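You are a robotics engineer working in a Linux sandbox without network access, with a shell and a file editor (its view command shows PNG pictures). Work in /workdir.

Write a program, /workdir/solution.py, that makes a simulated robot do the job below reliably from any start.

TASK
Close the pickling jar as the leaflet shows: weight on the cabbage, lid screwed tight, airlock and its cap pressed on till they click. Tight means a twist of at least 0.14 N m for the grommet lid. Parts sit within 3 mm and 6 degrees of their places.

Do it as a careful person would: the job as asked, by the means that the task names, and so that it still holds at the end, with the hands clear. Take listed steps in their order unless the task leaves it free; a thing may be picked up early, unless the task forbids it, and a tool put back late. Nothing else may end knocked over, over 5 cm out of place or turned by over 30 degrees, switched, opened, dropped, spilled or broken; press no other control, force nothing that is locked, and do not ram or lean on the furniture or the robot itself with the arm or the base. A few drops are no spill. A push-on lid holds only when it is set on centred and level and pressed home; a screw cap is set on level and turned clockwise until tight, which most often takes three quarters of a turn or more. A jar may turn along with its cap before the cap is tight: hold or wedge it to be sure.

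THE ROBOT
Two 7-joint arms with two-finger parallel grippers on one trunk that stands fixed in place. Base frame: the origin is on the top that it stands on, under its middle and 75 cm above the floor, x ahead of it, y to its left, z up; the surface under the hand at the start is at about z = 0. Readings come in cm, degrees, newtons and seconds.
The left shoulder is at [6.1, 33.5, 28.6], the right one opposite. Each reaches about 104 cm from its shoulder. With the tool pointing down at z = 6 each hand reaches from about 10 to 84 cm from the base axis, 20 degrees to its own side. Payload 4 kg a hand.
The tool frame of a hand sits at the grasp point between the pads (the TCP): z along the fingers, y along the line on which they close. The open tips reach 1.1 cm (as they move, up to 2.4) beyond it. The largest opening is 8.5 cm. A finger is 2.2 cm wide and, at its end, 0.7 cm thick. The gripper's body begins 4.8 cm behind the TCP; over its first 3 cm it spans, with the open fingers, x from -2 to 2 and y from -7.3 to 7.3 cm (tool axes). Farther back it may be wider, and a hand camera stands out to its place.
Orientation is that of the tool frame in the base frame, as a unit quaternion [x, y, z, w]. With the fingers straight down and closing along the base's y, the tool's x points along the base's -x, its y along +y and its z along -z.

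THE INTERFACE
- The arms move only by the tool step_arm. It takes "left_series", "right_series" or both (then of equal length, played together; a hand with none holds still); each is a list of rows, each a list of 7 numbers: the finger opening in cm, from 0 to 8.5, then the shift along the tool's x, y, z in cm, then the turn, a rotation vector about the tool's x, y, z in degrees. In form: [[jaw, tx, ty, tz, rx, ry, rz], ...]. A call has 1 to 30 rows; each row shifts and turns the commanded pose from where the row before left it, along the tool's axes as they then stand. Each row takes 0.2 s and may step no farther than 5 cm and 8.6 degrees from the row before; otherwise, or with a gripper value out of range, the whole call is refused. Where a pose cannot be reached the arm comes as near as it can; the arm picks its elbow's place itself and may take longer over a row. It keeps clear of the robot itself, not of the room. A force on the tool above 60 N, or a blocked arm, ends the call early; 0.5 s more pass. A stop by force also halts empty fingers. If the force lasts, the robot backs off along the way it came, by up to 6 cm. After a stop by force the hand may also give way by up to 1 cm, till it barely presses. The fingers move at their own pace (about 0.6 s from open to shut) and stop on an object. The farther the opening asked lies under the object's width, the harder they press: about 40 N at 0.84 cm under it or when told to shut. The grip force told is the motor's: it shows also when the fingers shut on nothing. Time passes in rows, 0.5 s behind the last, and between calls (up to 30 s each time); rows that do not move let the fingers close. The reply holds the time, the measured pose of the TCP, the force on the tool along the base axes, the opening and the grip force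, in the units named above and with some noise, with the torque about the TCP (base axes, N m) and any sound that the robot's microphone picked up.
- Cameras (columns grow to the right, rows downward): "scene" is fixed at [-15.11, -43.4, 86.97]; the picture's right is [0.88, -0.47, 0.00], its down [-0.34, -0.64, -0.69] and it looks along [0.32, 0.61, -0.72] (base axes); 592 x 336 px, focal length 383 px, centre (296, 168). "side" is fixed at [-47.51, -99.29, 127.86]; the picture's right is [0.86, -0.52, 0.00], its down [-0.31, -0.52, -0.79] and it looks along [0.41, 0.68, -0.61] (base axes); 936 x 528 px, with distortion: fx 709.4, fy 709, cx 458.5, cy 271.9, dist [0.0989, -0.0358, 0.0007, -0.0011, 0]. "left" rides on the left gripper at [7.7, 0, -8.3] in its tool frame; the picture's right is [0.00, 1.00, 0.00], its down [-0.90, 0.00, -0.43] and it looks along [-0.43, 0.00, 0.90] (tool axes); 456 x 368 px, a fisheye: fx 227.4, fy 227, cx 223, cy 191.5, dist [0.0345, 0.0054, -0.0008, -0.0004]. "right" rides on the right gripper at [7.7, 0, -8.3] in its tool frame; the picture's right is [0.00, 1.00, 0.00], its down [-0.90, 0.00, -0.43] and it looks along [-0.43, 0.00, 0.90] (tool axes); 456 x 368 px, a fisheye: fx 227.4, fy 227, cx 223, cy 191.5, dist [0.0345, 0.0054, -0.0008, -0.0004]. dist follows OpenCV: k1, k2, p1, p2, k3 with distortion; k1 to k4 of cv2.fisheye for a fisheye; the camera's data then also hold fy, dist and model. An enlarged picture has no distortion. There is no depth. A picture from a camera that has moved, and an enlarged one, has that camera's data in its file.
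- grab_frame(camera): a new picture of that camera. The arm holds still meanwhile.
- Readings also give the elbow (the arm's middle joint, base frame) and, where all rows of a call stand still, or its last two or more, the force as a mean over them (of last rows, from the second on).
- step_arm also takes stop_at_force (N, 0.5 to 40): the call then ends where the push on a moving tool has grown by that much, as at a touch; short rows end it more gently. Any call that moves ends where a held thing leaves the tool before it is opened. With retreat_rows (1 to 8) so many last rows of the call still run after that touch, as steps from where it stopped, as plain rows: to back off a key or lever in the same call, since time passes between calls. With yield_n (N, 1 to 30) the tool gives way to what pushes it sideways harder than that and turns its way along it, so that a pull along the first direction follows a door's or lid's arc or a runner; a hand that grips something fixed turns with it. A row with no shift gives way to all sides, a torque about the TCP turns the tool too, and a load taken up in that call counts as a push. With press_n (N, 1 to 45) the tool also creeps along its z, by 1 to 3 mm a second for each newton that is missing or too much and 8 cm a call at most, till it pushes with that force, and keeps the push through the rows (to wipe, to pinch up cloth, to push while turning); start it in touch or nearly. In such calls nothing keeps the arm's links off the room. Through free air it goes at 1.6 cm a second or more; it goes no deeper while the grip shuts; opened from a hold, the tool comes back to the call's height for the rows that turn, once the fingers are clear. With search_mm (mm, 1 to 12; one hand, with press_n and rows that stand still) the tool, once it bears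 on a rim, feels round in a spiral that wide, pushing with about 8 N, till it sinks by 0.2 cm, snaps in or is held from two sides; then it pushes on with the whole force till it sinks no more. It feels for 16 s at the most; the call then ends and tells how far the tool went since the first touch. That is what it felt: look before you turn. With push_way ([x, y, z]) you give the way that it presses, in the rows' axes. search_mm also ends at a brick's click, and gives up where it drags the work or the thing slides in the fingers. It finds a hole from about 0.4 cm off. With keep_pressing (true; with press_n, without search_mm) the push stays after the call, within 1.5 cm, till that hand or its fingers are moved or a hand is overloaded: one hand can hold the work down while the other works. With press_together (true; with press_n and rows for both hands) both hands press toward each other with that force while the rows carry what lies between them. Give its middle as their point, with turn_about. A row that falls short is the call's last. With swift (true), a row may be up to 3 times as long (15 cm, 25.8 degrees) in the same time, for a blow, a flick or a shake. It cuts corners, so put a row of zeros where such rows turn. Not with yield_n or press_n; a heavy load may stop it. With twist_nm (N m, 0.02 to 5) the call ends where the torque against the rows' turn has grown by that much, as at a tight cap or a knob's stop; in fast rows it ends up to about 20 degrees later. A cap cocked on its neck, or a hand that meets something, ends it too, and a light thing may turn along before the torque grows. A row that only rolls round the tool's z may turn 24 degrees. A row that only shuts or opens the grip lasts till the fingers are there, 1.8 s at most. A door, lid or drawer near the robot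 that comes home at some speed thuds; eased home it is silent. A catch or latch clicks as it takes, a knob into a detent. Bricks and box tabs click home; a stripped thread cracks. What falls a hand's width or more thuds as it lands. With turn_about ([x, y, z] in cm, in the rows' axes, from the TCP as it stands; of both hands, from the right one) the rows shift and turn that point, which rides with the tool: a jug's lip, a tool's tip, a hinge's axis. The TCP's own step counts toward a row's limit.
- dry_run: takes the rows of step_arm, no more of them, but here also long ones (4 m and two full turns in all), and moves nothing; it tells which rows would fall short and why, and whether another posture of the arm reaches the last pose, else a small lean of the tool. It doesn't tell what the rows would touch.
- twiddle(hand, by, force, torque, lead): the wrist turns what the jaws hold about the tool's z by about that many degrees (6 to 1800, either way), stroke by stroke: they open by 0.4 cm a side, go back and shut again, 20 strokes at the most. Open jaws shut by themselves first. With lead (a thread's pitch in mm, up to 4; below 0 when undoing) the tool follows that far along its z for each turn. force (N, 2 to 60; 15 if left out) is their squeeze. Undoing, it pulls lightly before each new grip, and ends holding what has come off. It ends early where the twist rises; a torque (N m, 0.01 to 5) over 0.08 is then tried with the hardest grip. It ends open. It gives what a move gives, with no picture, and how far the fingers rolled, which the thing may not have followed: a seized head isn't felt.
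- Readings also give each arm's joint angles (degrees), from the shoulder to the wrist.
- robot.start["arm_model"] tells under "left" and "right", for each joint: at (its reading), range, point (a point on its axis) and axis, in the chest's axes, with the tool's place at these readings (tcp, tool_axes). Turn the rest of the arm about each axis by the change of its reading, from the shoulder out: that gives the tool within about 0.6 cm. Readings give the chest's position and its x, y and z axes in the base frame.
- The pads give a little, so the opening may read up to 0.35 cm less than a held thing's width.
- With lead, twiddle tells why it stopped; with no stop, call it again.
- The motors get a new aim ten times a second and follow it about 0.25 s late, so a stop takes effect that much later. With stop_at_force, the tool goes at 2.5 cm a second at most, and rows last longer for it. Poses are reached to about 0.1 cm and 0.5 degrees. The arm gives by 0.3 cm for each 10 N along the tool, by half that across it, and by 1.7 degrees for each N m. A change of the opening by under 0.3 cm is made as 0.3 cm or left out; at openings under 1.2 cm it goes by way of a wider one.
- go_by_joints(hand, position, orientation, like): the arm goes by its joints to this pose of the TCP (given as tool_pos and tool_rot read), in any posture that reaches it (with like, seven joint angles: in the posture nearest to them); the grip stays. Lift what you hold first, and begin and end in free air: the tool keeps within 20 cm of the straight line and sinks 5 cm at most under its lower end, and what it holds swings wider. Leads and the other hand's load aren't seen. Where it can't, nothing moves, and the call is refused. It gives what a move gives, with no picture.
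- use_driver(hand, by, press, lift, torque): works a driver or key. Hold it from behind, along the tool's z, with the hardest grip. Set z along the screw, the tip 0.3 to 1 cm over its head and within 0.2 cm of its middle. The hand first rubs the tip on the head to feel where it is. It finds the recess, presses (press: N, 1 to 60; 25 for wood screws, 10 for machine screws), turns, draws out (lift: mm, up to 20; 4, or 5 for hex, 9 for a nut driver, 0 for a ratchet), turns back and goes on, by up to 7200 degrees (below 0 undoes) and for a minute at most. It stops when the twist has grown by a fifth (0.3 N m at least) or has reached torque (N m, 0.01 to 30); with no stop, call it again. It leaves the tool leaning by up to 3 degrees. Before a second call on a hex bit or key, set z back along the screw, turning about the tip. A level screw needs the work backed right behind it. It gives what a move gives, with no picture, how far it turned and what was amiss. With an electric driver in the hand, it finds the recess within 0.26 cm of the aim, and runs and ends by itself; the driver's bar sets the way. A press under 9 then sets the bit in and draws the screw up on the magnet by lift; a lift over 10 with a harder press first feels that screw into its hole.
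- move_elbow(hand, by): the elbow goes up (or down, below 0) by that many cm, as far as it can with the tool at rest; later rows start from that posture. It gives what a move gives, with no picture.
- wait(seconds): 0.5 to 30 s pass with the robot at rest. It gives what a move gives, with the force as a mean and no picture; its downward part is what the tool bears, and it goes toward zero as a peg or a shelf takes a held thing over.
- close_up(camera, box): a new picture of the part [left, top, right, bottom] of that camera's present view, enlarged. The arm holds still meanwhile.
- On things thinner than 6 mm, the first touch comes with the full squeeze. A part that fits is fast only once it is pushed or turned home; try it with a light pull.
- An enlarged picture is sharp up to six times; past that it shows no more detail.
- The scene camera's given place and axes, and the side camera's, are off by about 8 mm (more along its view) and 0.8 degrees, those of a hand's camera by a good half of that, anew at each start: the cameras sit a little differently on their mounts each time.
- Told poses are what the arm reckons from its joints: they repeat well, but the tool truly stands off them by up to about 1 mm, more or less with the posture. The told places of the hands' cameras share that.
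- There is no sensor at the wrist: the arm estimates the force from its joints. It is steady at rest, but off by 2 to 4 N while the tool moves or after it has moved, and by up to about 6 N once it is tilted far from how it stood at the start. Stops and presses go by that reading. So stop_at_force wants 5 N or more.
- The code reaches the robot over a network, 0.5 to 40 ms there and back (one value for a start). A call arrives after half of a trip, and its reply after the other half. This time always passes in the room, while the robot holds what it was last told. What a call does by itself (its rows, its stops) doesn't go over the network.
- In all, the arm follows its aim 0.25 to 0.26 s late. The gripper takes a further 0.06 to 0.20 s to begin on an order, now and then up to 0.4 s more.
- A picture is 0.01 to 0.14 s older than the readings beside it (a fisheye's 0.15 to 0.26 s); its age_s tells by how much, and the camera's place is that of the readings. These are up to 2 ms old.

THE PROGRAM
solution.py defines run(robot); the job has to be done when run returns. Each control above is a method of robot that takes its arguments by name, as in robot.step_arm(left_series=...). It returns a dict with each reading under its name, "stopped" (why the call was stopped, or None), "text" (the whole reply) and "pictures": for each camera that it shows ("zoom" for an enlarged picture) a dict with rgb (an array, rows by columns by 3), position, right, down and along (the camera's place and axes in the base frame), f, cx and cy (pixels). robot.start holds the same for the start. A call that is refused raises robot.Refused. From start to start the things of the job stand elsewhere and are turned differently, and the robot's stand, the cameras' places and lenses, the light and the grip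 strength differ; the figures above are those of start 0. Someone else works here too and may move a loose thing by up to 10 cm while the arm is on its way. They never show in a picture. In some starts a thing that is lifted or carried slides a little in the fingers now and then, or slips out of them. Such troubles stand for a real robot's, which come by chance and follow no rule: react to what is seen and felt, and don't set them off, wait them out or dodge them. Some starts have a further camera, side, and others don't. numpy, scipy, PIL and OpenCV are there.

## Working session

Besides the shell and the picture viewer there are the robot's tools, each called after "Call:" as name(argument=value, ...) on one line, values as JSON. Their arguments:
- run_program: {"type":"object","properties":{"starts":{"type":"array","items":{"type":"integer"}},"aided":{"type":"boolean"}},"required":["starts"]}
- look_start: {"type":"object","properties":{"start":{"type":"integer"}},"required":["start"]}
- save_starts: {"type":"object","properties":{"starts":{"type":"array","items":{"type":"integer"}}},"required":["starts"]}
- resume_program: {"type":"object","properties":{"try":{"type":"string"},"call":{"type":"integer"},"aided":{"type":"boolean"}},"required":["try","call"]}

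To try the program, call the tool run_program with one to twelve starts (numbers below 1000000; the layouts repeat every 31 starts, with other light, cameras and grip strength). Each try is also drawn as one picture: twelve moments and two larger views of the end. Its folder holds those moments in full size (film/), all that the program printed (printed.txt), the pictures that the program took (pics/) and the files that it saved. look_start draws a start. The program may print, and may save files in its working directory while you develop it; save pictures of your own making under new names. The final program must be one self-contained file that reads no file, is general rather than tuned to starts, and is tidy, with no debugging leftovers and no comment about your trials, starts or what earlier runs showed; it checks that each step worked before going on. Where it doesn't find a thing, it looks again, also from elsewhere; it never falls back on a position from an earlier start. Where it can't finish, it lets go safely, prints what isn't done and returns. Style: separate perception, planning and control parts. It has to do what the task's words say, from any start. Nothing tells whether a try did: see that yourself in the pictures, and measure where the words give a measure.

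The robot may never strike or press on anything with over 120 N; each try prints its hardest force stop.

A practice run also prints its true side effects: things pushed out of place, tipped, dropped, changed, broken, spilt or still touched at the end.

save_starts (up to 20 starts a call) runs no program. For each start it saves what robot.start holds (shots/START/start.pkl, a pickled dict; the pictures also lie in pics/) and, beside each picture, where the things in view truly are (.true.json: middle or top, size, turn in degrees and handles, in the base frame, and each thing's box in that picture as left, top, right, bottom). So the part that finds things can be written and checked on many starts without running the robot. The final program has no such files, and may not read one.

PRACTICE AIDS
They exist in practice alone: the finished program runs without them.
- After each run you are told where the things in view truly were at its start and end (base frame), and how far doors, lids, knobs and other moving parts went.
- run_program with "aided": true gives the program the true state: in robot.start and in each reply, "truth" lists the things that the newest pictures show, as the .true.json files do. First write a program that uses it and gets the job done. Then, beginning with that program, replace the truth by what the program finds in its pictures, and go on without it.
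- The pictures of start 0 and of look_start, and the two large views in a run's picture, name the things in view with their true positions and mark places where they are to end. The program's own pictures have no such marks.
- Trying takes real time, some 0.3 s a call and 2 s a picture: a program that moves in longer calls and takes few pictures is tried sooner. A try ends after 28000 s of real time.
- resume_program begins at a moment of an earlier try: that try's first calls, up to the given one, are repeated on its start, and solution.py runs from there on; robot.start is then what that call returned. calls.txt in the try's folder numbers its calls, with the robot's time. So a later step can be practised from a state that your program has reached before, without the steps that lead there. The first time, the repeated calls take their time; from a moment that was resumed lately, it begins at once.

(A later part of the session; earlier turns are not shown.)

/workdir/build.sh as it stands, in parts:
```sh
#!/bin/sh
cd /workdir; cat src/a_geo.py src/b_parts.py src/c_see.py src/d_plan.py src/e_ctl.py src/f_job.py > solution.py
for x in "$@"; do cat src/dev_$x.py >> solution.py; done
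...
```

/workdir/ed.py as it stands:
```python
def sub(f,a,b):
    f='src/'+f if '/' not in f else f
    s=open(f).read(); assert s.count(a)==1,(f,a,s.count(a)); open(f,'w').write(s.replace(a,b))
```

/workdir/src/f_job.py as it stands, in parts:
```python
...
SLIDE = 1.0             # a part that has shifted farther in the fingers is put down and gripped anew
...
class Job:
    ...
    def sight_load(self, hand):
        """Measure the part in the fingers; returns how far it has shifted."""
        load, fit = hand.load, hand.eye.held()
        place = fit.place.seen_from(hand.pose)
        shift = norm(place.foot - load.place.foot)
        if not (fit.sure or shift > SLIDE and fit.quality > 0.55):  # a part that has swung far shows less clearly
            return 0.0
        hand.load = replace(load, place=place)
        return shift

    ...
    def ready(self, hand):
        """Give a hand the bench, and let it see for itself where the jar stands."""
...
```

```bash
cd /workdir; rm -rf src_064; cp -r src src_064; for d in runs/064*; do echo "$(basename $d): $(grep -h 'grip \|swing with load\|no longer in\|REFUSED' $d/log.txt | awk '/ grip /{p=$6" "$7; s=$5} /swing with load/{printf "[%s %s] ", s, p} /no longer/{printf "SLIP(%s) ", p} /REFUSED/{printf "ref "}')"; done; echo; awk '/STEP airlock/{f=1} /STEP float/{f=0} f' runs/064_start158/log.txt | grep -v "move err" | sed -e 's/  */ /g' -e "s/stopped in row \([0-9]*\).*/stop \1/" | cut -c1-210 | head -60
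```

```text
064_start135: [right airlock cup] [left float bell] [right float bell] [right vent cap] 
064_start142: 
064_start143: [right airlock cup] 
064_start155: 
064_start158: ref [right airlock cup] [right airlock cup] [right airlock cup] ref [right airlock cup] [right airlock cup] [right airlock cup] 
064_start160: 
064_start161: 
064_start162: 
064_start167: ref [right airlock cup] [right airlock cup] [right airlock cup] 
064_start169: SLIP(airlock cup) 
064_start170: [right airlock cup] SLIP(float bell) 
064_start171: SLIP(weight 1.72) ref [right airlock cup] [right airlock cup] [right airlock cup] 

 285.0 469 #175 STEP airlock cup
 285.0 471 #175 pickups airlock cup deliveries 2s [('right', 3.5, -81, 0, 9.5), ('right', 3.5, -81, 0, 9.8), ('right', 3.5, -73, 0, 9.9)]
 296.3 485 #182 fit see airlock cup q1.00 s0.94 [11.01 23.93 2.76] t89.9 err [ 0.05 -0.06 -0.04] true tilt 90 r [71, 26, -4, 112, -5, 34, 37]
 302.2 492 #185 step 13 {'stop_at_force': 6.0} [13.17, 17.18, 4.41] F [-2.6, 0.8, -1.5] T 0.02 w 4.72 
 303.8 496 #186 grip right airlock cup 3.4 [13.17 17.18 4.42]
 308.2 508 #191 fit held airlock cup q0.98 s0.88 [22.07 18.57 9.04] t91.7 err [ 0. -0.02 0.11] true tilt 90 r [61, 33, -4, 103, -6, 37, 48]
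 308.2 508 #191 viewpoint lid 0.0s None
 317.6 530 #196 fit held airlock cup q0.87 s0.68 [22.03 2.1 18.85] t2.0 err [ 0.02 -0.13 0.05] true tilt 4 offjar [0. 0.] r [22, 41, 13, 129, -72, 94, -8]
 317.6 533 #197 fit see lid q0.94 s0.79 [22.1 2.03 13.32] t0.3 err [ 0.01 -0.07 0.02] true tilt 0 offjar [0. 0.] r [22, 41, 13, 129, -72, 94, -8]
 320.9 538 #199 step 25 {'stop_at_force': 6.0} [22.91, 0.63, 24.02] F [-3.0, 1.9, 0.9] T -0.08 w 3.37 ['stop 5
 322.2 542 #200 step 22 {'stop_at_force': 6.0} [22.9, 0.6, 24.02] F [-4.0, 1.8, 0.9] T -0.14 w 3.37 ['stop 4
 330.6 564 #201 step 3 {'press_n': 10, 'search_mm': 3} [23.02, 0.39, 22.63] F [-3.9, 0.7, 0.1] T -0.13 w 3.37 ['the right tool went since the first touch: [0.1, -0.28, -1.38]', 'stop 3
 330.6 564 #201 TROUBLE the airlock cup did not come to sit in its place
 333.5 572 #202 step 12 {'press_n': 3} [23.01, 0.39, 22.63] F [-3.7, 0.3, 3.0] T -0.14 w 3.37 
 336.5 580 #204 viewpoint lid 0.1s None
 336.5 582 #205 REFUSED go_by_joints it found no way there; nothing moved
 342.3 590 #206 swing with load True
 347.2 598 #207 swing with load True
 347.2 598 #207 swing with load True
 349.9 604 #211 fit see lid q0.99 s0.77 [22.07 2.08 13.34] t0.2 err [-0.03 -0.02 0.04] true tilt 0 offjar [0. 0.] r [58, 26, -3, 78, 1, 76, 119]
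 351.6 608 #213 REFUSED go_by_joints it found no way there; nothing moved
 356.6 616 #214 swing with load True
 361.6 624 #215 swing with load True
 361.6 624 #215 swing with load True
 365.3 633 #220 fit held airlock cup q0.87 s0.70 [21.92 2.35 18.83] t3.8 err [-0. -0.09 0.02] true tilt 6 offjar [0. 0.1] r [12, 40, 0, 129, -71, 86, -11]
 365.3 636 #221 fit see lid q0.94 s0.80 [22.08 2.03 13.31] t0.3 err [-0.01 -0.07 0.01] true tilt 0 offjar [0. 0.] r [12, 40, 0, 129, -71, 86, -11]
 368.7 641 #223 step 25 {'stop_at_force': 6.0} [22.93, 0.68, 24.06] F [-3.9, -0.2, 0.6] T -0.32 w 3.37 ['stop 6
 369.8 644 #224 step 23 {'stop_at_force': 6.0} [22.93, 0.65, 24.05] F [-3.9, 0.2, 0.5] T -0.27 w 3.37 ['stop 3
 377.5 662 #225 step 3 {'press_n': 10, 'search_mm': 5} [23.07, 0.29, 23.03] F [-1.7, 0.6, 1.4] T 0.16 w 3.37 ['the right tool went since the first touch: [0.14, -0.32, -1.02]', 'stop 3
 377.5 662 #225 TROUBLE the airlock cup did not come to sit in its place
 380.4 668 #226 step 12 {'press_n': 3} [23.06, 0.29, 23.02] F [-1.6, 0.0, 3.8] T 0.14 w 3.37 
 393.6 691 #231 step 21 {'stop_at_force': 6.0} [25.52, 18.13, 4.7] F [-1.6, -1.3, 0.5] T 0.04 w 3.37 ['stop 21
 395.0 694 #232 step 4 {'stop_at_force': 6.0} [25.5, 18.13, 4.66] F [-1.6, -1.3, 0.0] T 0.08 w 3.37 ['stop 4
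 408.9 711 #240 fit see airlock cup q0.97 s0.81 [32.47 18.06 2.89] t90.4 err [-0.03 -0.05 -0.04] true tilt 90 r [65, 38, -3, 80, 2, 62, 22]
 408.9 716 #240 pickups airlock cup deliveries 5s [('right', 3.5, 55, 0, 4.7), ('right', 3.5, 55, 0, 4.7), ('right', 3.5, -45, 0, 5.5)]
 423.1 730 #247 fit see airlock cup q1.00 s0.84 [32.44 18.1 2.82] t89.6 err [-0.06 0.01 -0.05] true tilt 90 r [86, 39, 2, 89, 42, 56, 69]
 428.9 736 #250 step 13 {'stop_at_force': 6.0} [25.82, 18.12, 3.93] F [-1.1, -0.6, -0.2] T 0.18 w 5.48 
 430.2 738 #251 grip right airlock cup 3.37 [25.81 18.12 3.93]
 432.7 744 #255 fit held airlock cup q0.98 s0.85 [31.67 15.86 4.92] t89.9 err [-0.03 -0.01 0.03] true tilt 91 r [91, 47, 5, 98, 47, 45, 55]
 439.5 756 #259 fit see lid q0.99 s0.78 [22.16 2.04 13.3 ] t0.2 err [ 0.06 -0.05 0. ] true tilt 0 offjar [0. 0.] r [10, 34, -2, 117, -41, 74, 156]
 443.5 763 #263 fit held airlock cup q0.98 s0.89 [22.26 1.88 18.79] t0.6 err [ 0.12 -0.1 -0.01] true tilt 1 offjar [ 0. -0.1] r [21, 27, -7, 110, -48, 77, 139]
 443.5 765 #264 fit see lid q1.00 s0.89 [22.15 2.06 13.32] t0.2 err [ 0.06 -0.05 0.02] true tilt 0 offjar [0. 0.] r [21, 27, -7, 110, -48, 77, 139]
 449.8 777 #266 step 25 {'stop_at_force': 6.0} [22.93, 1.38, 21.08] F [-3.4, 0.4, -0.8] T 0.0 w 3.37 ['stop 24
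 451.1 779 #267 step 6 {'stop_at_force': 6.0} [22.93, 1.38, 21.08] F [-3.3, 0.9, -0.4] T 0.03 w 3.37 ['stop 4
 452.8 785 #268 step 6 {'press_n': 12} [22.94, 1.39, 21.05] F [-4.1, -0.6, 11.6] T -0.05 w 3.37 
 454.5 790 #269 step 6 {'press_n': 18} [22.94, 1.38, 21.05] F [-4.0, -0.9, 16.6] T -0.06 w 3.37 
 456.2 794 #270 step 6 {'press_n': 24} [22.95, 1.37, 21.03] F [-3.8, -1.9, 23.8] T -0.06 w 3.37 
 456.2 794 #270 let go airlock cup off 0.05 [0.02 0.03] tilt 0.4
 459.1 801 #271 step 12 {'press_n': 3} [22.92, 1.41, 21.07] F [-3.8, 0.6, 1.4] T -0.06 w 3.37 
 475.9 818 #279 fit see lid q1.00 s0.86 [22.08 2.06 13.32] t0.3 err [-0.01 -0.04 0.02] true tilt 0 offjar [0. 0.] r [67, 10, 0, 92, 0, 78, -67]
 475.9 819 #280 fit see airlock cup q1.00 s0.91 [22.06 2.09 14.35] t0.2 err [-0.05 -0. -0.05] true tilt 0 offjar [0. 0.] r [67, 10, 0, 92, 0, 78, -67]
 475.9 819 #280 checked airlock cup [-0.03 0.04 0. ]
 475.9 819 #280 PRESS_HOME
 475.9 819 #280 from_above 0s [('right', 0, 0, -0.4), ('right', 0, 0, -0.2), ('right', 0, 0, -0.2)]
 484.6 827 #287 fit see lid q1.00 s0.91 [22.06 2.05 13.32] t0.1 err [-0.03 -0.04 0.02] true tilt 0 offjar [0. 0.] r [60, 7, -7, 108, 1, 65, -7]
 491.6 835 #290 step 22 {'stop_at_force': 6.0} [22.15, 2.07, 25.6] F [-1.9, 0.9, -0.3] T 0.19 w 2.67 ['stop 22
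 492.9 838 #291 step 3 {'stop_at_force': 6.0} [22.14, 2.1, 25.6] F [-1.9, 1.0, -0.1] T 0.19 w 2.67 ['stop 3
 494.6 842 #292 step 6 {'press_n': 20} [22.16, 2.19, 25.54] F [-3.7, -2.1, 19.2] T 0.2 w 2.71 
 496.3 847 #293 step 6 {'press_n': 30} [22.2, 2.26, 25.48] F [-2.9, -3.0, 30.4] T 0.21 w 2.81 
 498.0 851 #294 step 6 {'press_n': 38} [22.13, 2.16, 25.43] F [-4.9, -6.3, 38.5] T 0.06 w 2.67 ['heard: snap']
```

```bash
cd /workdir && for d in runs/06[034]*; do echo "$(basename $d): $(grep -h 'checked weight\|checked float\|RECENTRE' $d/log.txt | sed -e 's/.*checked //' -e 's/.*RECENTRE.*/RE/' -e 's/ *0\. *\]/]/' -e 's/  */ /g' -e 's/float //'| tr '\n' ' ')"; done; ls runs/064_start135 | grep -v fit; 
```

```text
060_start105: weight [0.14 0.05] bell [ 0.03 -0.05] 
060_start107: weight [-0.06 -0.03] bell [ 0.13 -0.01] 
060_start108: weight [-0.03 0.02] bell [-0.04 -0.05] 
060_start109: weight [ 0.03 -0.04] bell [ 0.03 -0.19] RE bell [-0.04 -0.17] 
060_start111: weight [-0.02 -0.04] bell [ 0.02 -0.13] 
060_start112: weight [-0.07 0.1] bell [-0.02 0.02] 
060_start124: weight [-0.08 -0.08] bell [0.18 0.02] RE bell [0.14 0.05] 
060_start125: weight [ 0. -0.03] bell [-0.1 0.06] 
060_start126: weight [0.05 0.05] bell [ 0.09 -0.2] RE bell [-0.02 -0.19] 
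060_start127: weight [0. 0.05] bell [-0.03 -0.08] 
060_start128: weight [-0.09 -0.12] bell [ 0.08 -0.03] 
060_start129: weight [-0.11 -0.01] 
063_start130: weight [-0.08 -0.09] bell [-0.06 -0.04] 
063_start131: weight [-0.01 -0.01] bell [-0.13 -0.03] 
063_start132: weight [ 0.15 -0.13] RE weight [0.04 0.08] bell [-0.03 -0.15] 
063_start133: weight [-0.05 0.03] bell [-0.06 -0.06] 
063_start134: weight [ 0.08 -0.08] bell [-0.04 -0.09] 
063_start135: weight [ 0. -0.08] 
063_start136: weight [-0.08 -0.05] bell [ 0.04 -0.] 
063_start137: weight [ 0.06 -0.06] bell [ 0.2 -0.19] RE bell [ 0.13 -0.13] 
063_start138: weight [-0.01 -0.08] bell [ 0.09 -0.02] 
063_start139: weight [-0.01 -0.01] bell [ 0.04 -0.09] 
063_start140: weight [ 0.05 -0.02] bell [-0.01 0.1] 
063_start141: weight [ 0. -0.02] bell [0.2 0.01] RE bell [ 0.09 -0.06] 
064_start135: weight [-0.04 -0.07] bell [-0.08 0.04] 
064_start142: weight [ 0.01 -0.07] bell [ 0.04 -0.04] 
064_start143: weight [-0.04 0.07] bell [ 0. -0.04] 
064_start155: weight [0.01 0.] bell [-0.05 0.03] 
064_start158: weight [0.03 0.1] bell [-0.02 0.01] 
064_start160: weight [0.07 0.03] bell [ 0.09 -0.05] 
064_start161: weight [ 0.01 -0.08] bell [ 0.17 -0.01] 
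064_start162: weight [-0.04 0.] bell [-0. 0.06] 
064_start167: weight [0.03 0.03] bell [ 0.14 -0.04] 
064_start169: weight [-0.01 0.04] bell [-0.11 -0.09] 
064_start170: weight [-0.07 -0.09] bell [-0.14 -0.07] 
064_start171: weight [-0.05 0.02] bell [0.1 0.03] 
calls.txt
film
film.png
log.txt
pics
printed.txt
solution.py
```

```bash
cd /workdir && python3 - <<'E'
import ed
ed.sub('f_job.py','''        if not (fit.sure or shift > SLIDE and fit.quality > 0.55):  # a part that has swung far shows less clearly
''','''        if fit.quality < (0.55 if shift > SLIDE else 0.82):     # a part that has swung far shows less clearly
''')
E
./build.sh log
```

```text
(no output)
```

Call:
run_program(starts=[172,173,174,186,187,188,189,190,194,195,196,199], aided=true)

```text
start 172: the program ran to its end; ended at 726 s after 394 calls; force stops 0; side effects: none; picture: runs/065_start172/film.png
truly, at the start (base frame, cm): pickling jar middle [22.0, -38.0, 7.8], turned -90.0 degrees; pickle weight middle [32.9, -55.3, 2.9], turned 179.0 degrees; float bell middle [16.2, -25.7, 3.7], turned -18.0 degrees; grommet lid middle [27.0, -21.0, 2.9], turned -18.0 degrees; airlock cup middle [19.1, -11.1, 2.8], turned 88.0 degrees; vent cap middle [11.0, -56.5, 1.8], turned 108.0 degrees; bean jug middle [47.0, -67.1, 4.3], turned -90.0 degrees; nutcracker lever middle [40.8, 20.0, 19.6], turned to -95.0 degrees (shut -95.0, open 0.0); pastry dough middle [57.0, 4.0, 3.3]; masa ball middle [50.1, -10.1, 3.3]; masa ball middle [59.1, -11.1, 3.3]; pastry board middle [57.0, 0.0, 0.8], turned 180.0 degrees; butter churn crank middle [72.0, 23.1, 23.7], turned to -0.0 degrees (shut 0.0, open 360.0); pickling leaflet middle [53.3, -37.7, 13.3], turned -87.0 degrees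; rolling pin middle [74.0, 1.0, 2.8], turned -90.0 degrees; scrap cup middle [55.0, 19.5, 3.0], turned 180.0 degrees
truly, at the end (base frame, cm): pickling jar middle [22.0, -38.1, 7.8], turned -90.0 degrees; pickle weight middle [22.1, -38.2, 12.1], turned -131.0 degrees; float bell middle [21.9, -38.1, 20.7], turned 15.0 degrees; grommet lid middle [22.0, -38.1, 15.1], turned 81.0 degrees; airlock cup middle [22.0, -38.1, 18.7], turned 93.0 degrees; vent cap middle [22.0, -38.1, 23.3], turned 163.0 degrees; pickling board middle [25.5, -37.0, 2.1], turned -90.0 degrees; cherry stoner plunger middle [27.0, 39.0, 18.7], slid to -0.0 (shut 0.0, open 3.4); pickling leaflet middle [53.3, -37.7, 13.3], turned -87.0 degrees
truly, parts that move: nutcracker lever turns from -95 (shut) to 0 (open) degrees: -95 at the start, -95 to -95 on the way, -95 at the end; butter churn crank turns from 0 (shut) to 360 (open) degrees: -0 at the start, -0 to -0 on the way, -0 at the end; cherry stoner plunger slides from 0 (shut) to 34 (open) mm: -0 at the start, -0 to -0 on the way, -0 at the end
Trouble: the lid is not quite where it was seen
Trouble: the airlock cup is not quite where it was seen
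Trouble: the float bell is not quite where it was seen
Trouble: the vent cap is not quite where it was seen
The jar is closed.

start 173: the program ran to its end; ended at 437 s after 297 calls; force stops 0; side effects: none; picture: runs/065_start173/film.png
truly, at the start (base frame, cm): pickling jar middle [22.0, 2.0, 7.8], turned -90.0 degrees; pickle weight middle [34.8, 10.2, 2.9], turned -39.0 degrees; float bell middle [17.9, 10.4, 3.7], turned 80.0 degrees; grommet lid middle [29.2, 23.8, 2.9], turned 81.0 degrees; airlock cup middle [20.5, 18.4, 2.8], turned -174.0 degrees; vent cap middle [22.5, -21.4, 2.1], turned 30.0 degrees; nutcracker lever middle [40.8, 60.0, 19.6], turned to -95.0 degrees (shut -95.0, open 0.0); pastry dough middle [57.1, 44.0, 3.3]; masa ball middle [50.1, 29.9, 3.3]; pastry board middle [57.0, 40.0, 0.8], turned 180.0 degrees; butter churn crank middle [72.0, 63.1, 23.7], turned to -0.0 degrees (shut 0.0, open 360.0); pickling leaflet middle [50.5, 3.0, 13.3], turned -90.0 degrees; scrap cup middle [55.0, 59.5, 3.0], turned 180.0 degrees; masa ball middle [59.1, 28.9, 3.3]; nutcracker middle [28.5, 60.0, 3.4], turned -90.0 degrees; walnut middle [48.8, 68.9, 1.9], turned 1.0 degrees
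truly, at the end (base frame, cm): pickling jar middle [22.0, 2.1, 7.8], turned -90.0 degrees; pickle weight middle [22.0, 2.2, 12.1], turned -64.0 degrees; float bell middle [21.9, 2.0, 20.7], turned 46.0 degrees; grommet lid middle [22.0, 2.1, 15.1], turned -120.0 degrees; airlock cup middle [22.0, 2.1, 18.7], turned -41.0 degrees; vent cap middle [22.0, 2.1, 23.3], turned -40.0 degrees; cherry stoner plunger middle [27.0, 79.0, 18.7], slid to -0.0 (shut 0.0, open 3.4); pickling board middle [25.5, 3.0, 2.1], turned -90.0 degrees; nutcracker lever middle [40.8, 60.0, 19.6], turned to -95.0 degrees (shut -95.0, open 0.0); pickling leaflet middle [50.5, 3.0, 13.3], turned -90.0 degrees
truly, parts that move: nutcracker lever turns from -95 (shut) to 0 (open) degrees: -95 at the start, -95 to -95 on the way, -95 at the end; butter churn crank turns from 0 (shut) to 360 (open) degrees: -0 at the start, -0 to -0 on the way, -0 at the end; cherry stoner plunger slides from 0 (shut) to 34 (open) mm: -0 at the start, -0 to -0 on the way, -0 at the end
The jar is closed.

start 174: the program ran to its end; ended at 564 s after 338 calls; force stops 0; side effects: none; picture: runs/065_start174/film.png
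truly, at the start (base frame, cm): pickling jar middle [22.0, -38.0, 7.8], turned -90.0 degrees; pickle weight middle [33.5, -48.1, 2.9], turned -107.0 degrees; float bell middle [20.3, -58.5, 3.7], turned -97.0 degrees; grommet lid middle [28.1, -22.1, 2.9], turned 95.0 degrees; airlock cup middle [24.8, -13.4, 2.8], turned 176.0 degrees; vent cap middle [21.4, -51.1, 2.1], turned 61.0 degrees; masa ball middle [50.1, -10.1, 3.3]; nutcracker lever middle [40.8, 20.0, 19.6], turned to -95.0 degrees (shut -95.0, open 0.0); masa ball middle [59.1, -11.1, 3.3]; pastry dough middle [57.0, 4.0, 3.3]; pastry board middle [57.0, 0.0, 0.8], turned 180.0 degrees; pickling leaflet middle [50.5, -37.0, 13.3], turned -90.0 degrees; scrap cup middle [55.0, 19.5, 3.0], turned 180.0 degrees; butter churn crank middle [72.0, 23.1, 23.7], turned to -0.0 degrees (shut 0.0, open 360.0); rolling pin middle [74.0, 1.0, 2.8], turned -90.0 degrees
truly, at the end (base frame, cm): pickling jar middle [22.0, -37.9, 7.8], turned -89.0 degrees; pickle weight middle [21.9, -38.0, 12.1], turned -63.0 degrees; float bell middle [22.0, -38.0, 20.7], turned -25.0 degrees; grommet lid middle [22.0, -37.9, 15.1], turned -116.0 degrees; airlock cup middle [22.0, -37.9, 18.7], turned -108.0 degrees; vent cap middle [22.0, -37.9, 23.3], turned 90.0 degrees; pickling board middle [25.5, -37.0, 2.1], turned -90.0 degrees; pickling leaflet middle [50.5, -37.0, 13.3], turned -90.0 degrees; cherry stoner plunger middle [27.0, 39.0, 18.7], slid to -0.0 (shut 0.0, open 3.4)
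truly, parts that move: nutcracker lever turns from -95 (shut) to 0 (open) degrees: -95 at the start, -95 to -95 on the way, -95 at the end; butter churn crank turns from 0 (shut) to 360 (open) degrees: -0 at the start, -0 to -0 on the way, -0 at the end; cherry stoner plunger slides from 0 (shut) to 34 (open) mm: -0 at the start, -0 to -0 on the way, -0 at the end
Trouble: the lid is no longer in the fingers
The jar is closed.

start 186: the program ran to its end; ended at 499 s after 312 calls; force stops 0; side effects: none; picture: runs/065_start186/film.png
truly, at the start (base frame, cm): pickling jar middle [22.0, 2.0, 7.8], turned -90.0 degrees; pickle weight middle [35.1, 20.9, 2.9], turned 92.0 degrees; float bell middle [12.7, 4.8, 3.7], turned -115.0 degrees; grommet lid middle [23.8, 18.2, 2.9], turned -10.0 degrees; airlock cup middle [12.6, 16.4, 2.8], turned -85.0 degrees; vent cap middle [22.2, -21.1, 2.1], turned 43.0 degrees; nutcracker lever middle [40.8, 60.0, 19.6], turned to -95.0 degrees (shut -95.0, open 0.0); pickling leaflet middle [50.5, 3.0, 13.3], turned -90.0 degrees; masa ball middle [50.1, 29.9, 3.3]; pastry dough middle [57.1, 44.0, 3.3]; masa ball middle [59.1, 28.9, 3.3]; pastry board middle [57.0, 40.0, 0.8], turned 180.0 degrees; pickling board middle [25.5, 3.0, 2.1], turned -90.0 degrees; nutcracker middle [28.5, 60.0, 3.4], turned -90.0 degrees; scrap cup middle [55.0, 59.5, 3.0], turned 180.0 degrees; butter churn crank middle [72.0, 63.1, 23.7], turned to -0.0 degrees (shut 0.0, open 360.0)
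truly, at the end (base frame, cm): pickling jar middle [22.0, 2.2, 7.8], turned -92.0 degrees; pickle weight middle [22.1, 2.2, 12.1], turned 61.0 degrees; float bell middle [22.0, 2.2, 20.7], turned -115.0 degrees; grommet lid middle [22.0, 2.2, 15.1], turned 168.0 degrees; airlock cup middle [22.0, 2.2, 18.7], turned -60.0 degrees; vent cap middle [22.0, 2.2, 23.3], turned 163.0 degrees; cherry stoner plunger middle [27.0, 79.0, 18.7], slid to -0.0 (shut 0.0, open 3.4); pickling board middle [25.5, 3.0, 2.1], turned -90.0 degrees; nutcracker lever middle [40.8, 60.0, 19.6], turned to -95.0 degrees (shut -95.0, open 0.0); pickling leaflet middle [50.5, 3.0, 13.3], turned -90.0 degrees
truly, parts that move: nutcracker lever turns from -95 (shut) to 0 (open) degrees: -95 at the start, -95 to -95 on the way, -95 at the end; butter churn crank turns from 0 (shut) to 360 (open) degrees: -0 at the start, -0 to -0 on the way, -0 at the end; cherry stoner plunger slides from 0 (shut) to 34 (open) mm: -0 at the start, -0 to -0 on the way, -0 at the end
The jar is closed.

start 187: the program ran to its end; ended at 638 s after 366 calls; force stops 0; side effects: none; picture: runs/065_start187/film.png
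truly, at the start (base frame, cm): pickling jar middle [26.7, -32.1, 7.8], turned -89.0 degrees; pickle weight middle [30.1, -45.1, 2.9], turned -103.0 degrees; float bell middle [22.6, -51.1, 3.7], turned 92.0 degrees; grommet lid middle [29.8, -19.1, 2.9], turned -131.0 degrees; airlock cup middle [19.2, -18.3, 2.8], turned -179.0 degrees; vent cap middle [29.0, -54.1, 2.1], turned -34.0 degrees; nutcracker lever middle [45.8, 25.0, 19.6], turned to -95.0 degrees (shut -95.0, open 0.0); masa ball middle [55.1, -5.1, 3.3]; bean jug middle [52.0, -62.1, 4.3], turned -90.0 degrees; masa ball middle [64.1, -6.1, 3.3]; pickling leaflet middle [55.7, -32.5, 13.3], turned -89.0 degrees; pastry dough middle [62.0, 9.0, 3.3]; pastry board middle [62.0, 5.0, 0.8], turned 180.0 degrees
truly, at the end (base frame, cm): pickling jar middle [26.8, -32.0, 7.8], turned -90.0 degrees; pickle weight middle [26.8, -32.0, 12.1], turned -15.0 degrees; float bell middle [26.8, -32.1, 20.7], turned 165.0 degrees; grommet lid middle [26.8, -32.0, 15.1], turned 68.0 degrees; airlock cup middle [26.8, -32.0, 18.7], turned 90.0 degrees; vent cap middle [26.8, -32.0, 23.3], turned -54.0 degrees; pickling board middle [30.2, -31.0, 2.1], turned -89.0 degrees; cherry stoner plunger middle [32.0, 44.0, 18.7], slid to -0.0 (shut 0.0, open 3.4); pickling leaflet middle [55.7, -32.5, 13.3], turned -89.0 degrees
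truly, parts that move: nutcracker lever turns from -95 (shut) to 0 (open) degrees: -95 at the start, -95 to -95 on the way, -95 at the end; cherry stoner plunger slides from 0 (shut) to 34 (open) mm: -0 at the start, -0 to -0 on the way, -0 at the end
Trouble: the airlock cup is not quite where it was seen
The jar is closed.

start 188: the program ran to its end; ended at 463 s after 300 calls; force stops 0; side effects: none; picture: runs/065_start188/film.png
truly, at the start (base frame, cm): pickling jar middle [22.0, -3.0, 7.8], turned -90.0 degrees; pickle weight middle [28.4, -17.9, 2.9], turned -162.0 degrees; float bell middle [12.7, 3.4, 3.7], turned 96.0 degrees; grommet lid middle [33.2, 18.2, 2.9], turned -130.0 degrees; airlock cup middle [21.5, 12.7, 2.8], turned -103.0 degrees; vent cap middle [12.3, -11.1, 2.1], turned -81.0 degrees; pickling leaflet middle [50.5, -2.0, 13.3], turned -90.0 degrees; nutcracker lever middle [40.8, 55.0, 19.6], turned to -95.0 degrees (shut -95.0, open 0.0); masa ball middle [50.1, 24.9, 3.3]; bean jug middle [47.0, -32.1, 4.3], turned -90.0 degrees; pickling board middle [25.5, -2.0, 2.1], turned -90.0 degrees; masa ball middle [59.1, 23.9, 3.3]; pastry dough middle [57.1, 39.0, 3.3]; pastry board middle [57.0, 35.0, 0.8], turned 180.0 degrees; nutcracker middle [28.5, 55.0, 3.4], turned -90.0 degrees
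truly, at the end (base frame, cm): pickling jar middle [22.1, -2.9, 7.8], turned -93.0 degrees; pickle weight middle [22.1, -2.9, 12.1], turned 174.0 degrees; float bell middle [22.2, -2.9, 20.7], turned 121.0 degrees; grommet lid middle [22.1, -2.9, 15.1], turned 26.0 degrees; airlock cup middle [22.1, -2.9, 18.7], turned -60.0 degrees; vent cap middle [22.1, -2.9, 23.3], turned -80.0 degrees; cherry stoner plunger middle [27.0, 74.0, 18.7], slid to -0.0 (shut 0.0, open 3.4); pickling board middle [25.5, -2.0, 2.1], turned -90.0 degrees; nutcracker lever middle [40.8, 55.0, 19.6], turned to -95.0 degrees (shut -95.0, open 0.0); pickling leaflet middle [50.5, -2.0, 13.3], turned -90.0 degrees
truly, parts that move: nutcracker lever turns from -95 (shut) to 0 (open) degrees: -95 at the start, -95 to -95 on the way, -95 at the end; cherry stoner plunger slides from 0 (shut) to 34 (open) mm: -0 at the start, -0 to -0 on the way, -0 at the end
The jar is closed.

start 189: the program ran to its end; ended at 519 s after 335 calls; force stops 0; side effects: none; picture: runs/065_start189/film.png
truly, at the start (base frame, cm): pickling jar middle [22.0, 2.0, 7.8], turned -90.0 degrees; pickle weight middle [29.0, -17.9, 2.9], turned 27.0 degrees; float bell middle [21.3, -13.5, 3.7], turned -121.0 degrees; grommet lid middle [27.8, 15.5, 2.9], turned 119.0 degrees; airlock cup middle [12.3, 19.8, 2.8], turned -75.0 degrees; vent cap middle [13.1, -17.1, 2.1], turned 50.0 degrees; pickling leaflet middle [50.6, 2.0, 13.3], turned -90.0 degrees; bean jug middle [47.0, -27.1, 4.3], turned -90.0 degrees; pickling board middle [25.5, 3.0, 2.1], turned -90.0 degrees; masa ball middle [50.1, 29.9, 3.3]; masa ball middle [59.1, 28.9, 3.3]
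truly, at the end (base frame, cm): pickling jar middle [22.1, 2.3, 7.8], turned -95.0 degrees; pickle weight middle [22.1, 2.3, 12.1], turned 73.0 degrees; float bell middle [22.0, 2.3, 20.7], turned -104.0 degrees; grommet lid middle [22.1, 2.3, 15.1], turned -50.0 degrees; airlock cup middle [22.1, 2.3, 18.7], turned -62.0 degrees; vent cap middle [22.1, 2.3, 23.3], turned 139.0 degrees; cherry stoner plunger middle [27.0, 79.0, 18.7], slid to -0.0 (shut 0.0, open 3.4); pickling board middle [25.5, 3.0, 2.1], turned -90.0 degrees; nutcracker lever middle [40.8, 60.0, 19.6], turned to -95.0 degrees (shut -95.0, open 0.0); pickling leaflet middle [50.6, 2.0, 13.3], turned -90.0 degrees
truly, parts that move: cherry stoner plunger slides from 0 (shut) to 34 (open) mm: -0 at the start, -0 to -0 on the way, -0 at the end; nutcracker lever turns from -95 (shut) to 0 (open) degrees: -95 at the start, -95 to -95 on the way, -95 at the end
Trouble: the airlock cup is no longer in the fingers
The jar is closed.

start 190: the program ran to its end; ended at 532 s after 318 calls; force stops 0; side effects: none; picture: runs/065_start190/film.png
truly, at the start (base frame, cm): pickling jar middle [22.0, -38.0, 7.8], turned -90.0 degrees; pickle weight middle [28.4, -50.0, 2.9], turned 71.0 degrees; float bell middle [29.1, -59.3, 3.7], turned -58.0 degrees; grommet lid middle [28.8, -21.3, 2.9], turned 103.0 degrees; airlock cup middle [20.1, -15.7, 2.8], turned 86.0 degrees; vent cap middle [13.1, -46.8, 2.1], turned -11.0 degrees; nutcracker lever middle [40.8, 20.0, 19.6], turned to -95.0 degrees (shut -95.0, open 0.0); masa ball middle [50.1, -10.1, 3.3]; pastry dough middle [57.0, 4.0, 3.3]; masa ball middle [59.1, -11.1, 3.3]; pastry board middle [57.0, 0.0,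 0.8], turned 180.0 degrees; butter churn crank middle [72.0, 23.1, 23.7], turned to -0.0 degrees (shut 0.0, open 360.0); bean jug middle [47.0, -67.1, 4.3], turned -90.0 degrees
truly, at the end (base frame, cm): pickling jar middle [21.9, -37.9, 7.8], turned -90.0 degrees; pickle weight middle [21.9, -37.9, 12.1], turned 91.0 degrees; float bell middle [21.8, -37.9, 20.7], turned 17.0 degrees; grommet lid middle [21.9, -37.9, 15.1], turned -139.0 degrees; airlock cup middle [21.9, -37.9, 18.7], turned -1.0 degrees; vent cap middle [21.9, -37.9, 23.3], turned 0.0 degrees; pickling board middle [25.5, -37.0, 2.1], turned -90.0 degrees; pickling leaflet middle [52.0, -37.3, 13.3], turned -91.0 degrees; cherry stoner plunger middle [27.0, 39.0, 18.7], slid to -0.0 (shut 0.0, open 3.4)
truly, parts that move: nutcracker lever turns from -95 (shut) to 0 (open) degrees: -95 at the start, -95 to -95 on the way, -95 at the end; butter churn crank turns from 0 (shut) to 360 (open) degrees: -0 at the start, -0 to -0 on the way, -0 at the end; cherry stoner plunger slides from 0 (shut) to 34 (open) mm: -0 at the start, -0 to -0 on the way, -0 at the end
Trouble: the fingers did not close on the airlock cup
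Trouble: the airlock cup is not quite where it was seen
The jar is closed.

start 194: the program ran to its end; ended at 703 s after 454 calls; force stops 0; side effects: none; picture: runs/065_start194/film.png
truly, at the start (base frame, cm): pickling jar middle [22.0, -3.0, 7.8], turned -90.0 degrees; pickle weight middle [27.9, -23.9, 2.9], turned -32.0 degrees; float bell middle [18.3, 10.9, 3.7], turned -101.0 degrees; grommet lid middle [33.4, 17.4, 2.9], turned 32.0 degrees; airlock cup middle [20.9, 22.0, 2.8], turned -157.0 degrees; vent cap middle [10.9, -23.5, 1.7], turned 68.0 degrees; nutcracker lever middle [40.8, 55.0, 19.6], turned to -95.0 degrees (shut -95.0, open 0.0); pastry dough middle [57.0, 39.0, 3.3]; masa ball middle [50.1, 24.9, 3.3]; pickling leaflet middle [50.5, -2.0, 13.3], turned -90.0 degrees; pastry board middle [57.0, 35.0, 0.8], turned 180.0 degrees; butter churn crank middle [72.0, 58.1, 23.7], turned to -0.0 degrees (shut 0.0, open 360.0); masa ball middle [59.1, 23.9, 3.3]; scrap cup middle [55.0, 54.5, 3.0], turned 180.0 degrees; pickling board middle [25.5, -2.0, 2.1], turned -90.0 degrees; rolling pin middle [74.0, 36.0, 2.8], turned -90.0 degrees
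truly, at the end (base frame, cm): pickling jar middle [22.0, -2.9, 7.8], turned -91.0 degrees; pickle weight middle [22.0, -3.0, 12.1], turned -13.0 degrees; float bell middle [22.1, -3.0, 20.7], turned -143.0 degrees; grommet lid middle [22.0, -2.9, 15.1], turned -158.0 degrees; airlock cup middle [22.0, -2.9, 18.7], turned -40.0 degrees; vent cap middle [22.0, -2.9, 23.3], turned 158.0 degrees; pickling board middle [25.5, -2.0, 2.1], turned -90.0 degrees; nutcracker lever middle [40.8, 55.0, 19.6], turned to -95.0 degrees (shut -95.0, open 0.0); pickling leaflet middle [50.5, -2.0, 13.3], turned -90.0 degrees
truly, parts that move: nutcracker lever turns from -95 (shut) to 0 (open) degrees: -95 at the start, -95 to -95 on the way, -95 at the end; butter churn crank turns from 0 (shut) to 360 (open) degrees: -0 at the start, -0 to -0 on the way, -0 at the end; cherry stoner plunger slides from 0 (shut) to 34 (open) mm: -0 at the start, -0 to -0 on the way, -0 at the end
Trouble: the airlock cup is not quite where it was seen
Trouble: the vent cap is not quite where it was seen
The jar is closed.

start 195: the program ran to its end; ended at 640 s after 362 calls; force stops 0; side effects: none; picture: runs/065_start195/film.png
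truly, at the start (base frame, cm): pickling jar middle [22.0, -38.0, 7.8], turned -90.0 degrees; pickle weight middle [31.8, -56.1, 2.9], turned -94.0 degrees; float bell middle [13.7, -28.9, 3.7], turned -49.0 degrees; grommet lid middle [22.9, -15.9, 2.9], turned 46.0 degrees; airlock cup middle [13.5, -7.8, 1.7], turned 84.0 degrees; vent cap middle [11.2, -47.9, 1.8], turned 15.0 degrees; masa ball middle [50.1, -10.1, 3.3]; masa ball middle [59.1, -11.1, 3.3]; pastry dough middle [57.0, 4.0, 3.3]; nutcracker lever middle [40.8, 20.0, 19.6], turned to -95.0 degrees (shut -95.0, open 0.0); pastry board middle [57.0, 0.0, 0.8], turned 180.0 degrees; bean jug middle [47.0, -67.1, 4.3], turned -90.0 degrees; butter churn crank middle [72.0, 23.1, 23.7], turned to -0.0 degrees (shut 0.0, open 360.0); pickling leaflet middle [52.7, -38.1, 13.3], turned -90.0 degrees; rolling pin middle [74.0, 1.0, 2.8], turned -90.0 degrees; scrap cup middle [55.0, 19.5, 3.0], turned 180.0 degrees
truly, at the end (base frame, cm): pickling jar middle [22.1, -38.0, 7.8], turned -92.0 degrees; pickle weight middle [22.1, -38.0, 12.1], turned -37.0 degrees; float bell middle [22.1, -38.1, 20.7], turned -24.0 degrees; grommet lid middle [22.1, -38.0, 15.1], turned 157.0 degrees; airlock cup middle [22.1, -38.0, 18.7], turned 0.0 degrees; vent cap middle [22.1, -38.0, 23.3], turned 12.0 degrees; pickling board middle [25.5, -37.0, 2.1], turned -90.0 degrees; pickling leaflet middle [52.7, -38.1, 13.3], turned -90.0 degrees; cherry stoner plunger middle [27.0, 39.0, 18.7], slid to -0.0 (shut 0.0, open 3.4)
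truly, parts that move: nutcracker lever turns from -95 (shut) to 0 (open) degrees: -95 at the start, -95 to -95 on the way, -95 at the end; butter churn crank turns from 0 (shut) to 360 (open) degrees: -0 at the start, -0 to -0 on the way, -0 at the end; cherry stoner plunger slides from 0 (shut) to 34 (open) mm: -0 at the start, -0 to -0 on the way, -0 at the end
Trouble: the fingers did not close on the vent cap
Trouble: the vent cap is not quite where it was seen
The jar is closed.

start 196: the program ran to its end; ended at 477 s after 288 calls; force stops 0; side effects: none; picture: runs/065_start196/film.png
truly, at the start (base frame, cm): pickling jar middle [26.9, -23.4, 7.8], turned -91.0 degrees; pickle weight middle [39.0, -30.1, 2.9], turned 143.0 degrees; float bell middle [18.5, -42.8, 3.7], turned -113.0 degrees; grommet lid middle [39.3, -16.2, 2.9], turned -84.0 degrees; airlock cup middle [25.9, 2.6, 2.8], turned 84.0 degrees; vent cap middle [24.6, -33.4, 2.1], turned 115.0 degrees; pickling leaflet middle [55.5, -22.0, 13.3], turned -90.0 degrees; bean jug middle [52.0, -52.1, 4.3], turned -90.0 degrees; masa ball middle [55.1, 4.9, 3.3]; masa ball middle [64.1, 3.9, 3.3]; nutcracker lever middle [45.8, 35.0, 19.6], turned to -95.0 degrees (shut -95.0, open 0.0)
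truly, at the end (base frame, cm): pickling jar middle [27.1, -23.4, 7.8], turned -92.0 degrees; pickle weight middle [27.2, -23.4, 12.1], turned -141.0 degrees; float bell middle [27.1, -23.5, 20.7], turned -133.0 degrees; grommet lid middle [27.1, -23.4, 15.1], turned 136.0 degrees; airlock cup middle [27.1, -23.4, 18.7], turned -60.0 degrees; vent cap middle [27.1, -23.4, 23.3], turned 117.0 degrees; cherry stoner plunger middle [32.0, 54.0, 18.7], slid to -0.0 (shut 0.0, open 3.4); pickling board middle [30.4, -22.5, 2.1], turned -91.0 degrees; pickling leaflet middle [55.5, -22.0, 13.3], turned -90.0 degrees
truly, parts that move: nutcracker lever turns from -95 (shut) to 0 (open) degrees: -95 at the start, -95 to -95 on the way, -95 at the end; cherry stoner plunger slides from 0 (shut) to 34 (open) mm: -0 at the start, -0 to -0 on the way, -0 at the end
The jar is closed.

start 199: the program ran to its end; ended at 818 s after 480 calls; force stops 0; side effects: none; picture: runs/065_start199/film.png
truly, at the start (base frame, cm): pickling jar middle [22.0, -3.0, 7.8], turned -90.0 degrees; pickle weight middle [31.2, -19.7, 2.9], turned -164.0 degrees; float bell middle [8.7, -4.2, 1.0], turned 90.0 degrees; grommet lid middle [28.7, 14.4, 2.9], turned 89.0 degrees; airlock cup middle [19.9, 20.8, 2.8], turned -21.0 degrees; vent cap middle [12.5, 5.2, 2.1], turned 12.0 degrees; nutcracker lever middle [40.8, 55.0, 19.6], turned to -95.0 degrees (shut -95.0, open 0.0); masa ball middle [50.1, 24.9, 3.3]; pastry dough middle [57.0, 39.0, 3.3]; masa ball middle [59.1, 23.9, 3.3]; pickling leaflet middle [50.5, -2.0, 13.3], turned -90.0 degrees; pastry board middle [57.0, 35.0, 0.8], turned 180.0 degrees; scrap cup middle [55.0, 54.5, 3.0], turned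 180.0 degrees; pickling board middle [25.5, -2.0, 2.1], turned -90.0 degrees; butter churn crank middle [72.0, 58.1, 23.7], turned to -0.0 degrees (shut 0.0, open 360.0); nutcracker middle [28.5, 55.0, 3.4], turned -90.0 degrees
truly, at the end (base frame, cm): pickling jar middle [22.0, -2.7, 7.8], turned -91.0 degrees; pickle weight middle [21.9, -2.7, 12.1], turned -156.0 degrees; float bell middle [22.0, -2.6, 20.7], turned 133.0 degrees; grommet lid middle [22.0, -2.7, 15.1], turned -3.0 degrees; airlock cup middle [22.0, -2.7, 18.7], turned -41.0 degrees; vent cap middle [22.0, -2.7, 23.3], turned -51.0 degrees; cherry stoner plunger middle [27.0, 74.0, 18.7], slid to -0.0 (shut 0.0, open 3.4); pickling board middle [25.5, -2.0, 2.1], turned -90.0 degrees; nutcracker lever middle [40.8, 55.0, 19.6], turned to -95.0 degrees (shut -95.0, open 0.0); pickling leaflet middle [50.5, -2.0, 13.3], turned -90.0 degrees
truly, parts that move: nutcracker lever turns from -95 (shut) to 0 (open) degrees: -95 at the start, -95 to -95 on the way, -95 at the end; butter churn crank turns from 0 (shut) to 360 (open) degrees: -0 at the start, -0 to -0 on the way, -0 at the end; cherry stoner plunger slides from 0 (shut) to 34 (open) mm: -0 at the start, -0 to -0 on the way, -0 at the end
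Trouble: the weight is no longer in the fingers
Trouble: the fingers did not close on the lid
Trouble: the lid is not quite where it was seen
The jar is closed.
```

```bash
cd /workdir && ls && cat build.sh && wc -l src/* && cat src/a_geo*
```

```text
build.sh
cal.pkl
cam.py
dview.py
e1.py
e2.py
e3.py
ed.py
grid.py
kin.py
lg.sh
lib.py
mont.py
ov.py
p1.py
p2.py
p3.py
p4.py
pics
places.pkl
runs
shots
showlog.py
sm.sh
solution.py
solution_dev020.py
src
src_020
src_023
src_033
src_035
src_052
src_062
src_064
src_pinch
st0.py
start0
t1.py
t10.py
t11.py
t12.py
t13.py
t14.py
t15.py
t16.py
t17.py
t18.py
t19.py
t2.py
t20.py
t21.py
t22.py
t23.py
t24.py
t25.py
t26.py
t27.py
t3.py
t4.py
t5.py
t6.py
t7.py
t8.py
t9.py
truth.py
v
xbase.py
#!/bin/sh
cd /workdir; cat src/a_geo.py src/b_parts.py src/c_see.py src/d_plan.py src/e_ctl.py src/f_job.py > solution.py
for x in "$@"; do cat src/dev_$x.py >> solution.py; done
python3 -c "import ast;ast.parse(open('/workdir/solution.py').read())"
   131 src/a_geo.py
   187 src/b_parts.py
   472 src/c_see.py
   532 src/d_plan.py
    37 src/dev_data.py
    10 src/dev_drop.py
    73 src/dev_log.py
    19 src/dev_res.py
    26 src/dev_x1.py
    16 src/dev_x2.py
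    15 src/dev_x3.py
    14 src/dev_x4.py
    12 src/dev_x5.py
     7 src/dev_x6.py
   197 src/e_ctl.py
   597 src/f_job.py
  2345 total
"""Close a pickling jar: weight, screw lid, airlock cup, float bell and vent cap.

Lengths are in cm, angles in degrees, forces in N and torques in N m.
The file holds, in this order: geometry, models, perception, planning, control and the job.
"""
import itertools
from dataclasses import dataclass, replace
from functools import lru_cache, partial, reduce

import cv2
import numpy as np
from scipy.optimize import least_squares
from scipy.spatial.transform import Rotation


# ======================================================================================
# Geometry
# ======================================================================================

AHEAD, LEFT, UP = np.eye(3)


def norm(vectors):
    return np.sqrt(np.einsum("...i,...i", vectors, vectors))


def unit(vectors):
    return vectors / np.maximum(norm(vectors), 1e-9)[..., None]


def turn(vector):
    """Matrix of a rotation vector in degrees."""
    return cv2.Rodrigues(np.radians(np.asarray(vector, float)))[0]


def turn_vector(matrix):
    return np.degrees(Rotation.from_matrix(matrix).as_rotvec())


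def angle(a, b):
    return np.degrees(np.arctan2(norm(np.cross(a, b)), np.sum(a * b, axis=-1)))


def align(a, b):
    """The smallest rotation that takes direction a to direction b."""
    across = np.cross(a, b)
    return turn((unit(across) if norm(across) > 1e-6 else basis(a)[:, 1]) * angle(a, b))


def heading(azimuth):
    return turn(azimuth * UP) @ AHEAD


def basis(axis):
    """Axes (as columns) whose z is the given axis and whose y is level."""
    level = np.cross(UP, axis)
    level = unit(level) if norm(level) > 0.1 else unit(np.cross(axis, AHEAD))
    return np.column_stack([np.cross(level, axis), level, axis])


def box_distance(coordinates, low, high):
    """Signed distance to a box along the axes; the points come as one array per coordinate."""
    excess = [np.maximum(a - values, values - b) for values, a, b in zip(coordinates, low, high)]
    return np.sqrt(sum(np.maximum(e, 0) ** 2 for e in excess)) + np.minimum(reduce(np.maximum, excess), 0)


def line_distance(points, start, end):
    way = np.subtract(end, start)
    share = np.clip((points - start) @ way / (way @ way), 0, 1)
    return norm(points - start - share[..., None] * way)


@dataclass(frozen=True, eq=False)
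class Pose:
    """A frame: its origin and its axes (as columns)."""
    origin: np.ndarray
    axes: np.ndarray

    def outer(self, points):
        return np.asarray(points) @ self.axes.T + self.origin

    def inner(self, points):
        return (points - self.origin) @ self.axes

    def shifted(self, shift):
        return Pose(self.origin + shift, self.axes)

    def turned(self, rotation, pivot):
        return Pose(pivot + rotation @ (self.origin - pivot), rotation @ self.axes)

    def steps_to(self, goal, length, degrees):
        """Evenly spaced poses after this one, up to the goal."""
        shift, roll = goal.origin - self.origin, turn_vector(goal.axes @ self.axes.T)
        count = int(np.ceil(max(norm(shift) / length, norm(roll) / degrees, 1)))
        return [Pose(self.origin + shift * i / count, turn(roll * i / count) @ self.axes)
                for i in range(1, count + 1)]


@dataclass(frozen=True, eq=False)
class Place:
    """Where a round part is: the middle of its foot and the direction from foot to top."""
    foot: np.ndarray
    axis: np.ndarray

    def at(self, height):
        return self.foot + height * self.axis

    def raised(self, height):
        return Place(self.at(height), self.axis)

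    def seen_from(self, pose):
        return Place(pose.inner(self.foot), self.axis @ pose.axes)

    def carried_by(self, pose):
        return Place(pose.outer(self.foot), pose.axes @ self.axis)

    def polar(self, points):
        """Radius and height of points in the part's own frame."""
        offset = points - self.foot
        height = offset @ self.axis
        return np.sqrt(np.maximum(norm(offset) ** 2 - height ** 2, 0)), height

    def circle(self, radius, height, count):
        phase = np.linspace(0, 2 * np.pi, count, endpoint=False)
        spokes = np.column_stack([np.cos(phase), np.sin(phase)]) @ basis(self.axis)[:, :2].T
        return self.at(height) + radius * spokes

    @property
    def tilt(self):
        return angle(self.axis, UP)
```

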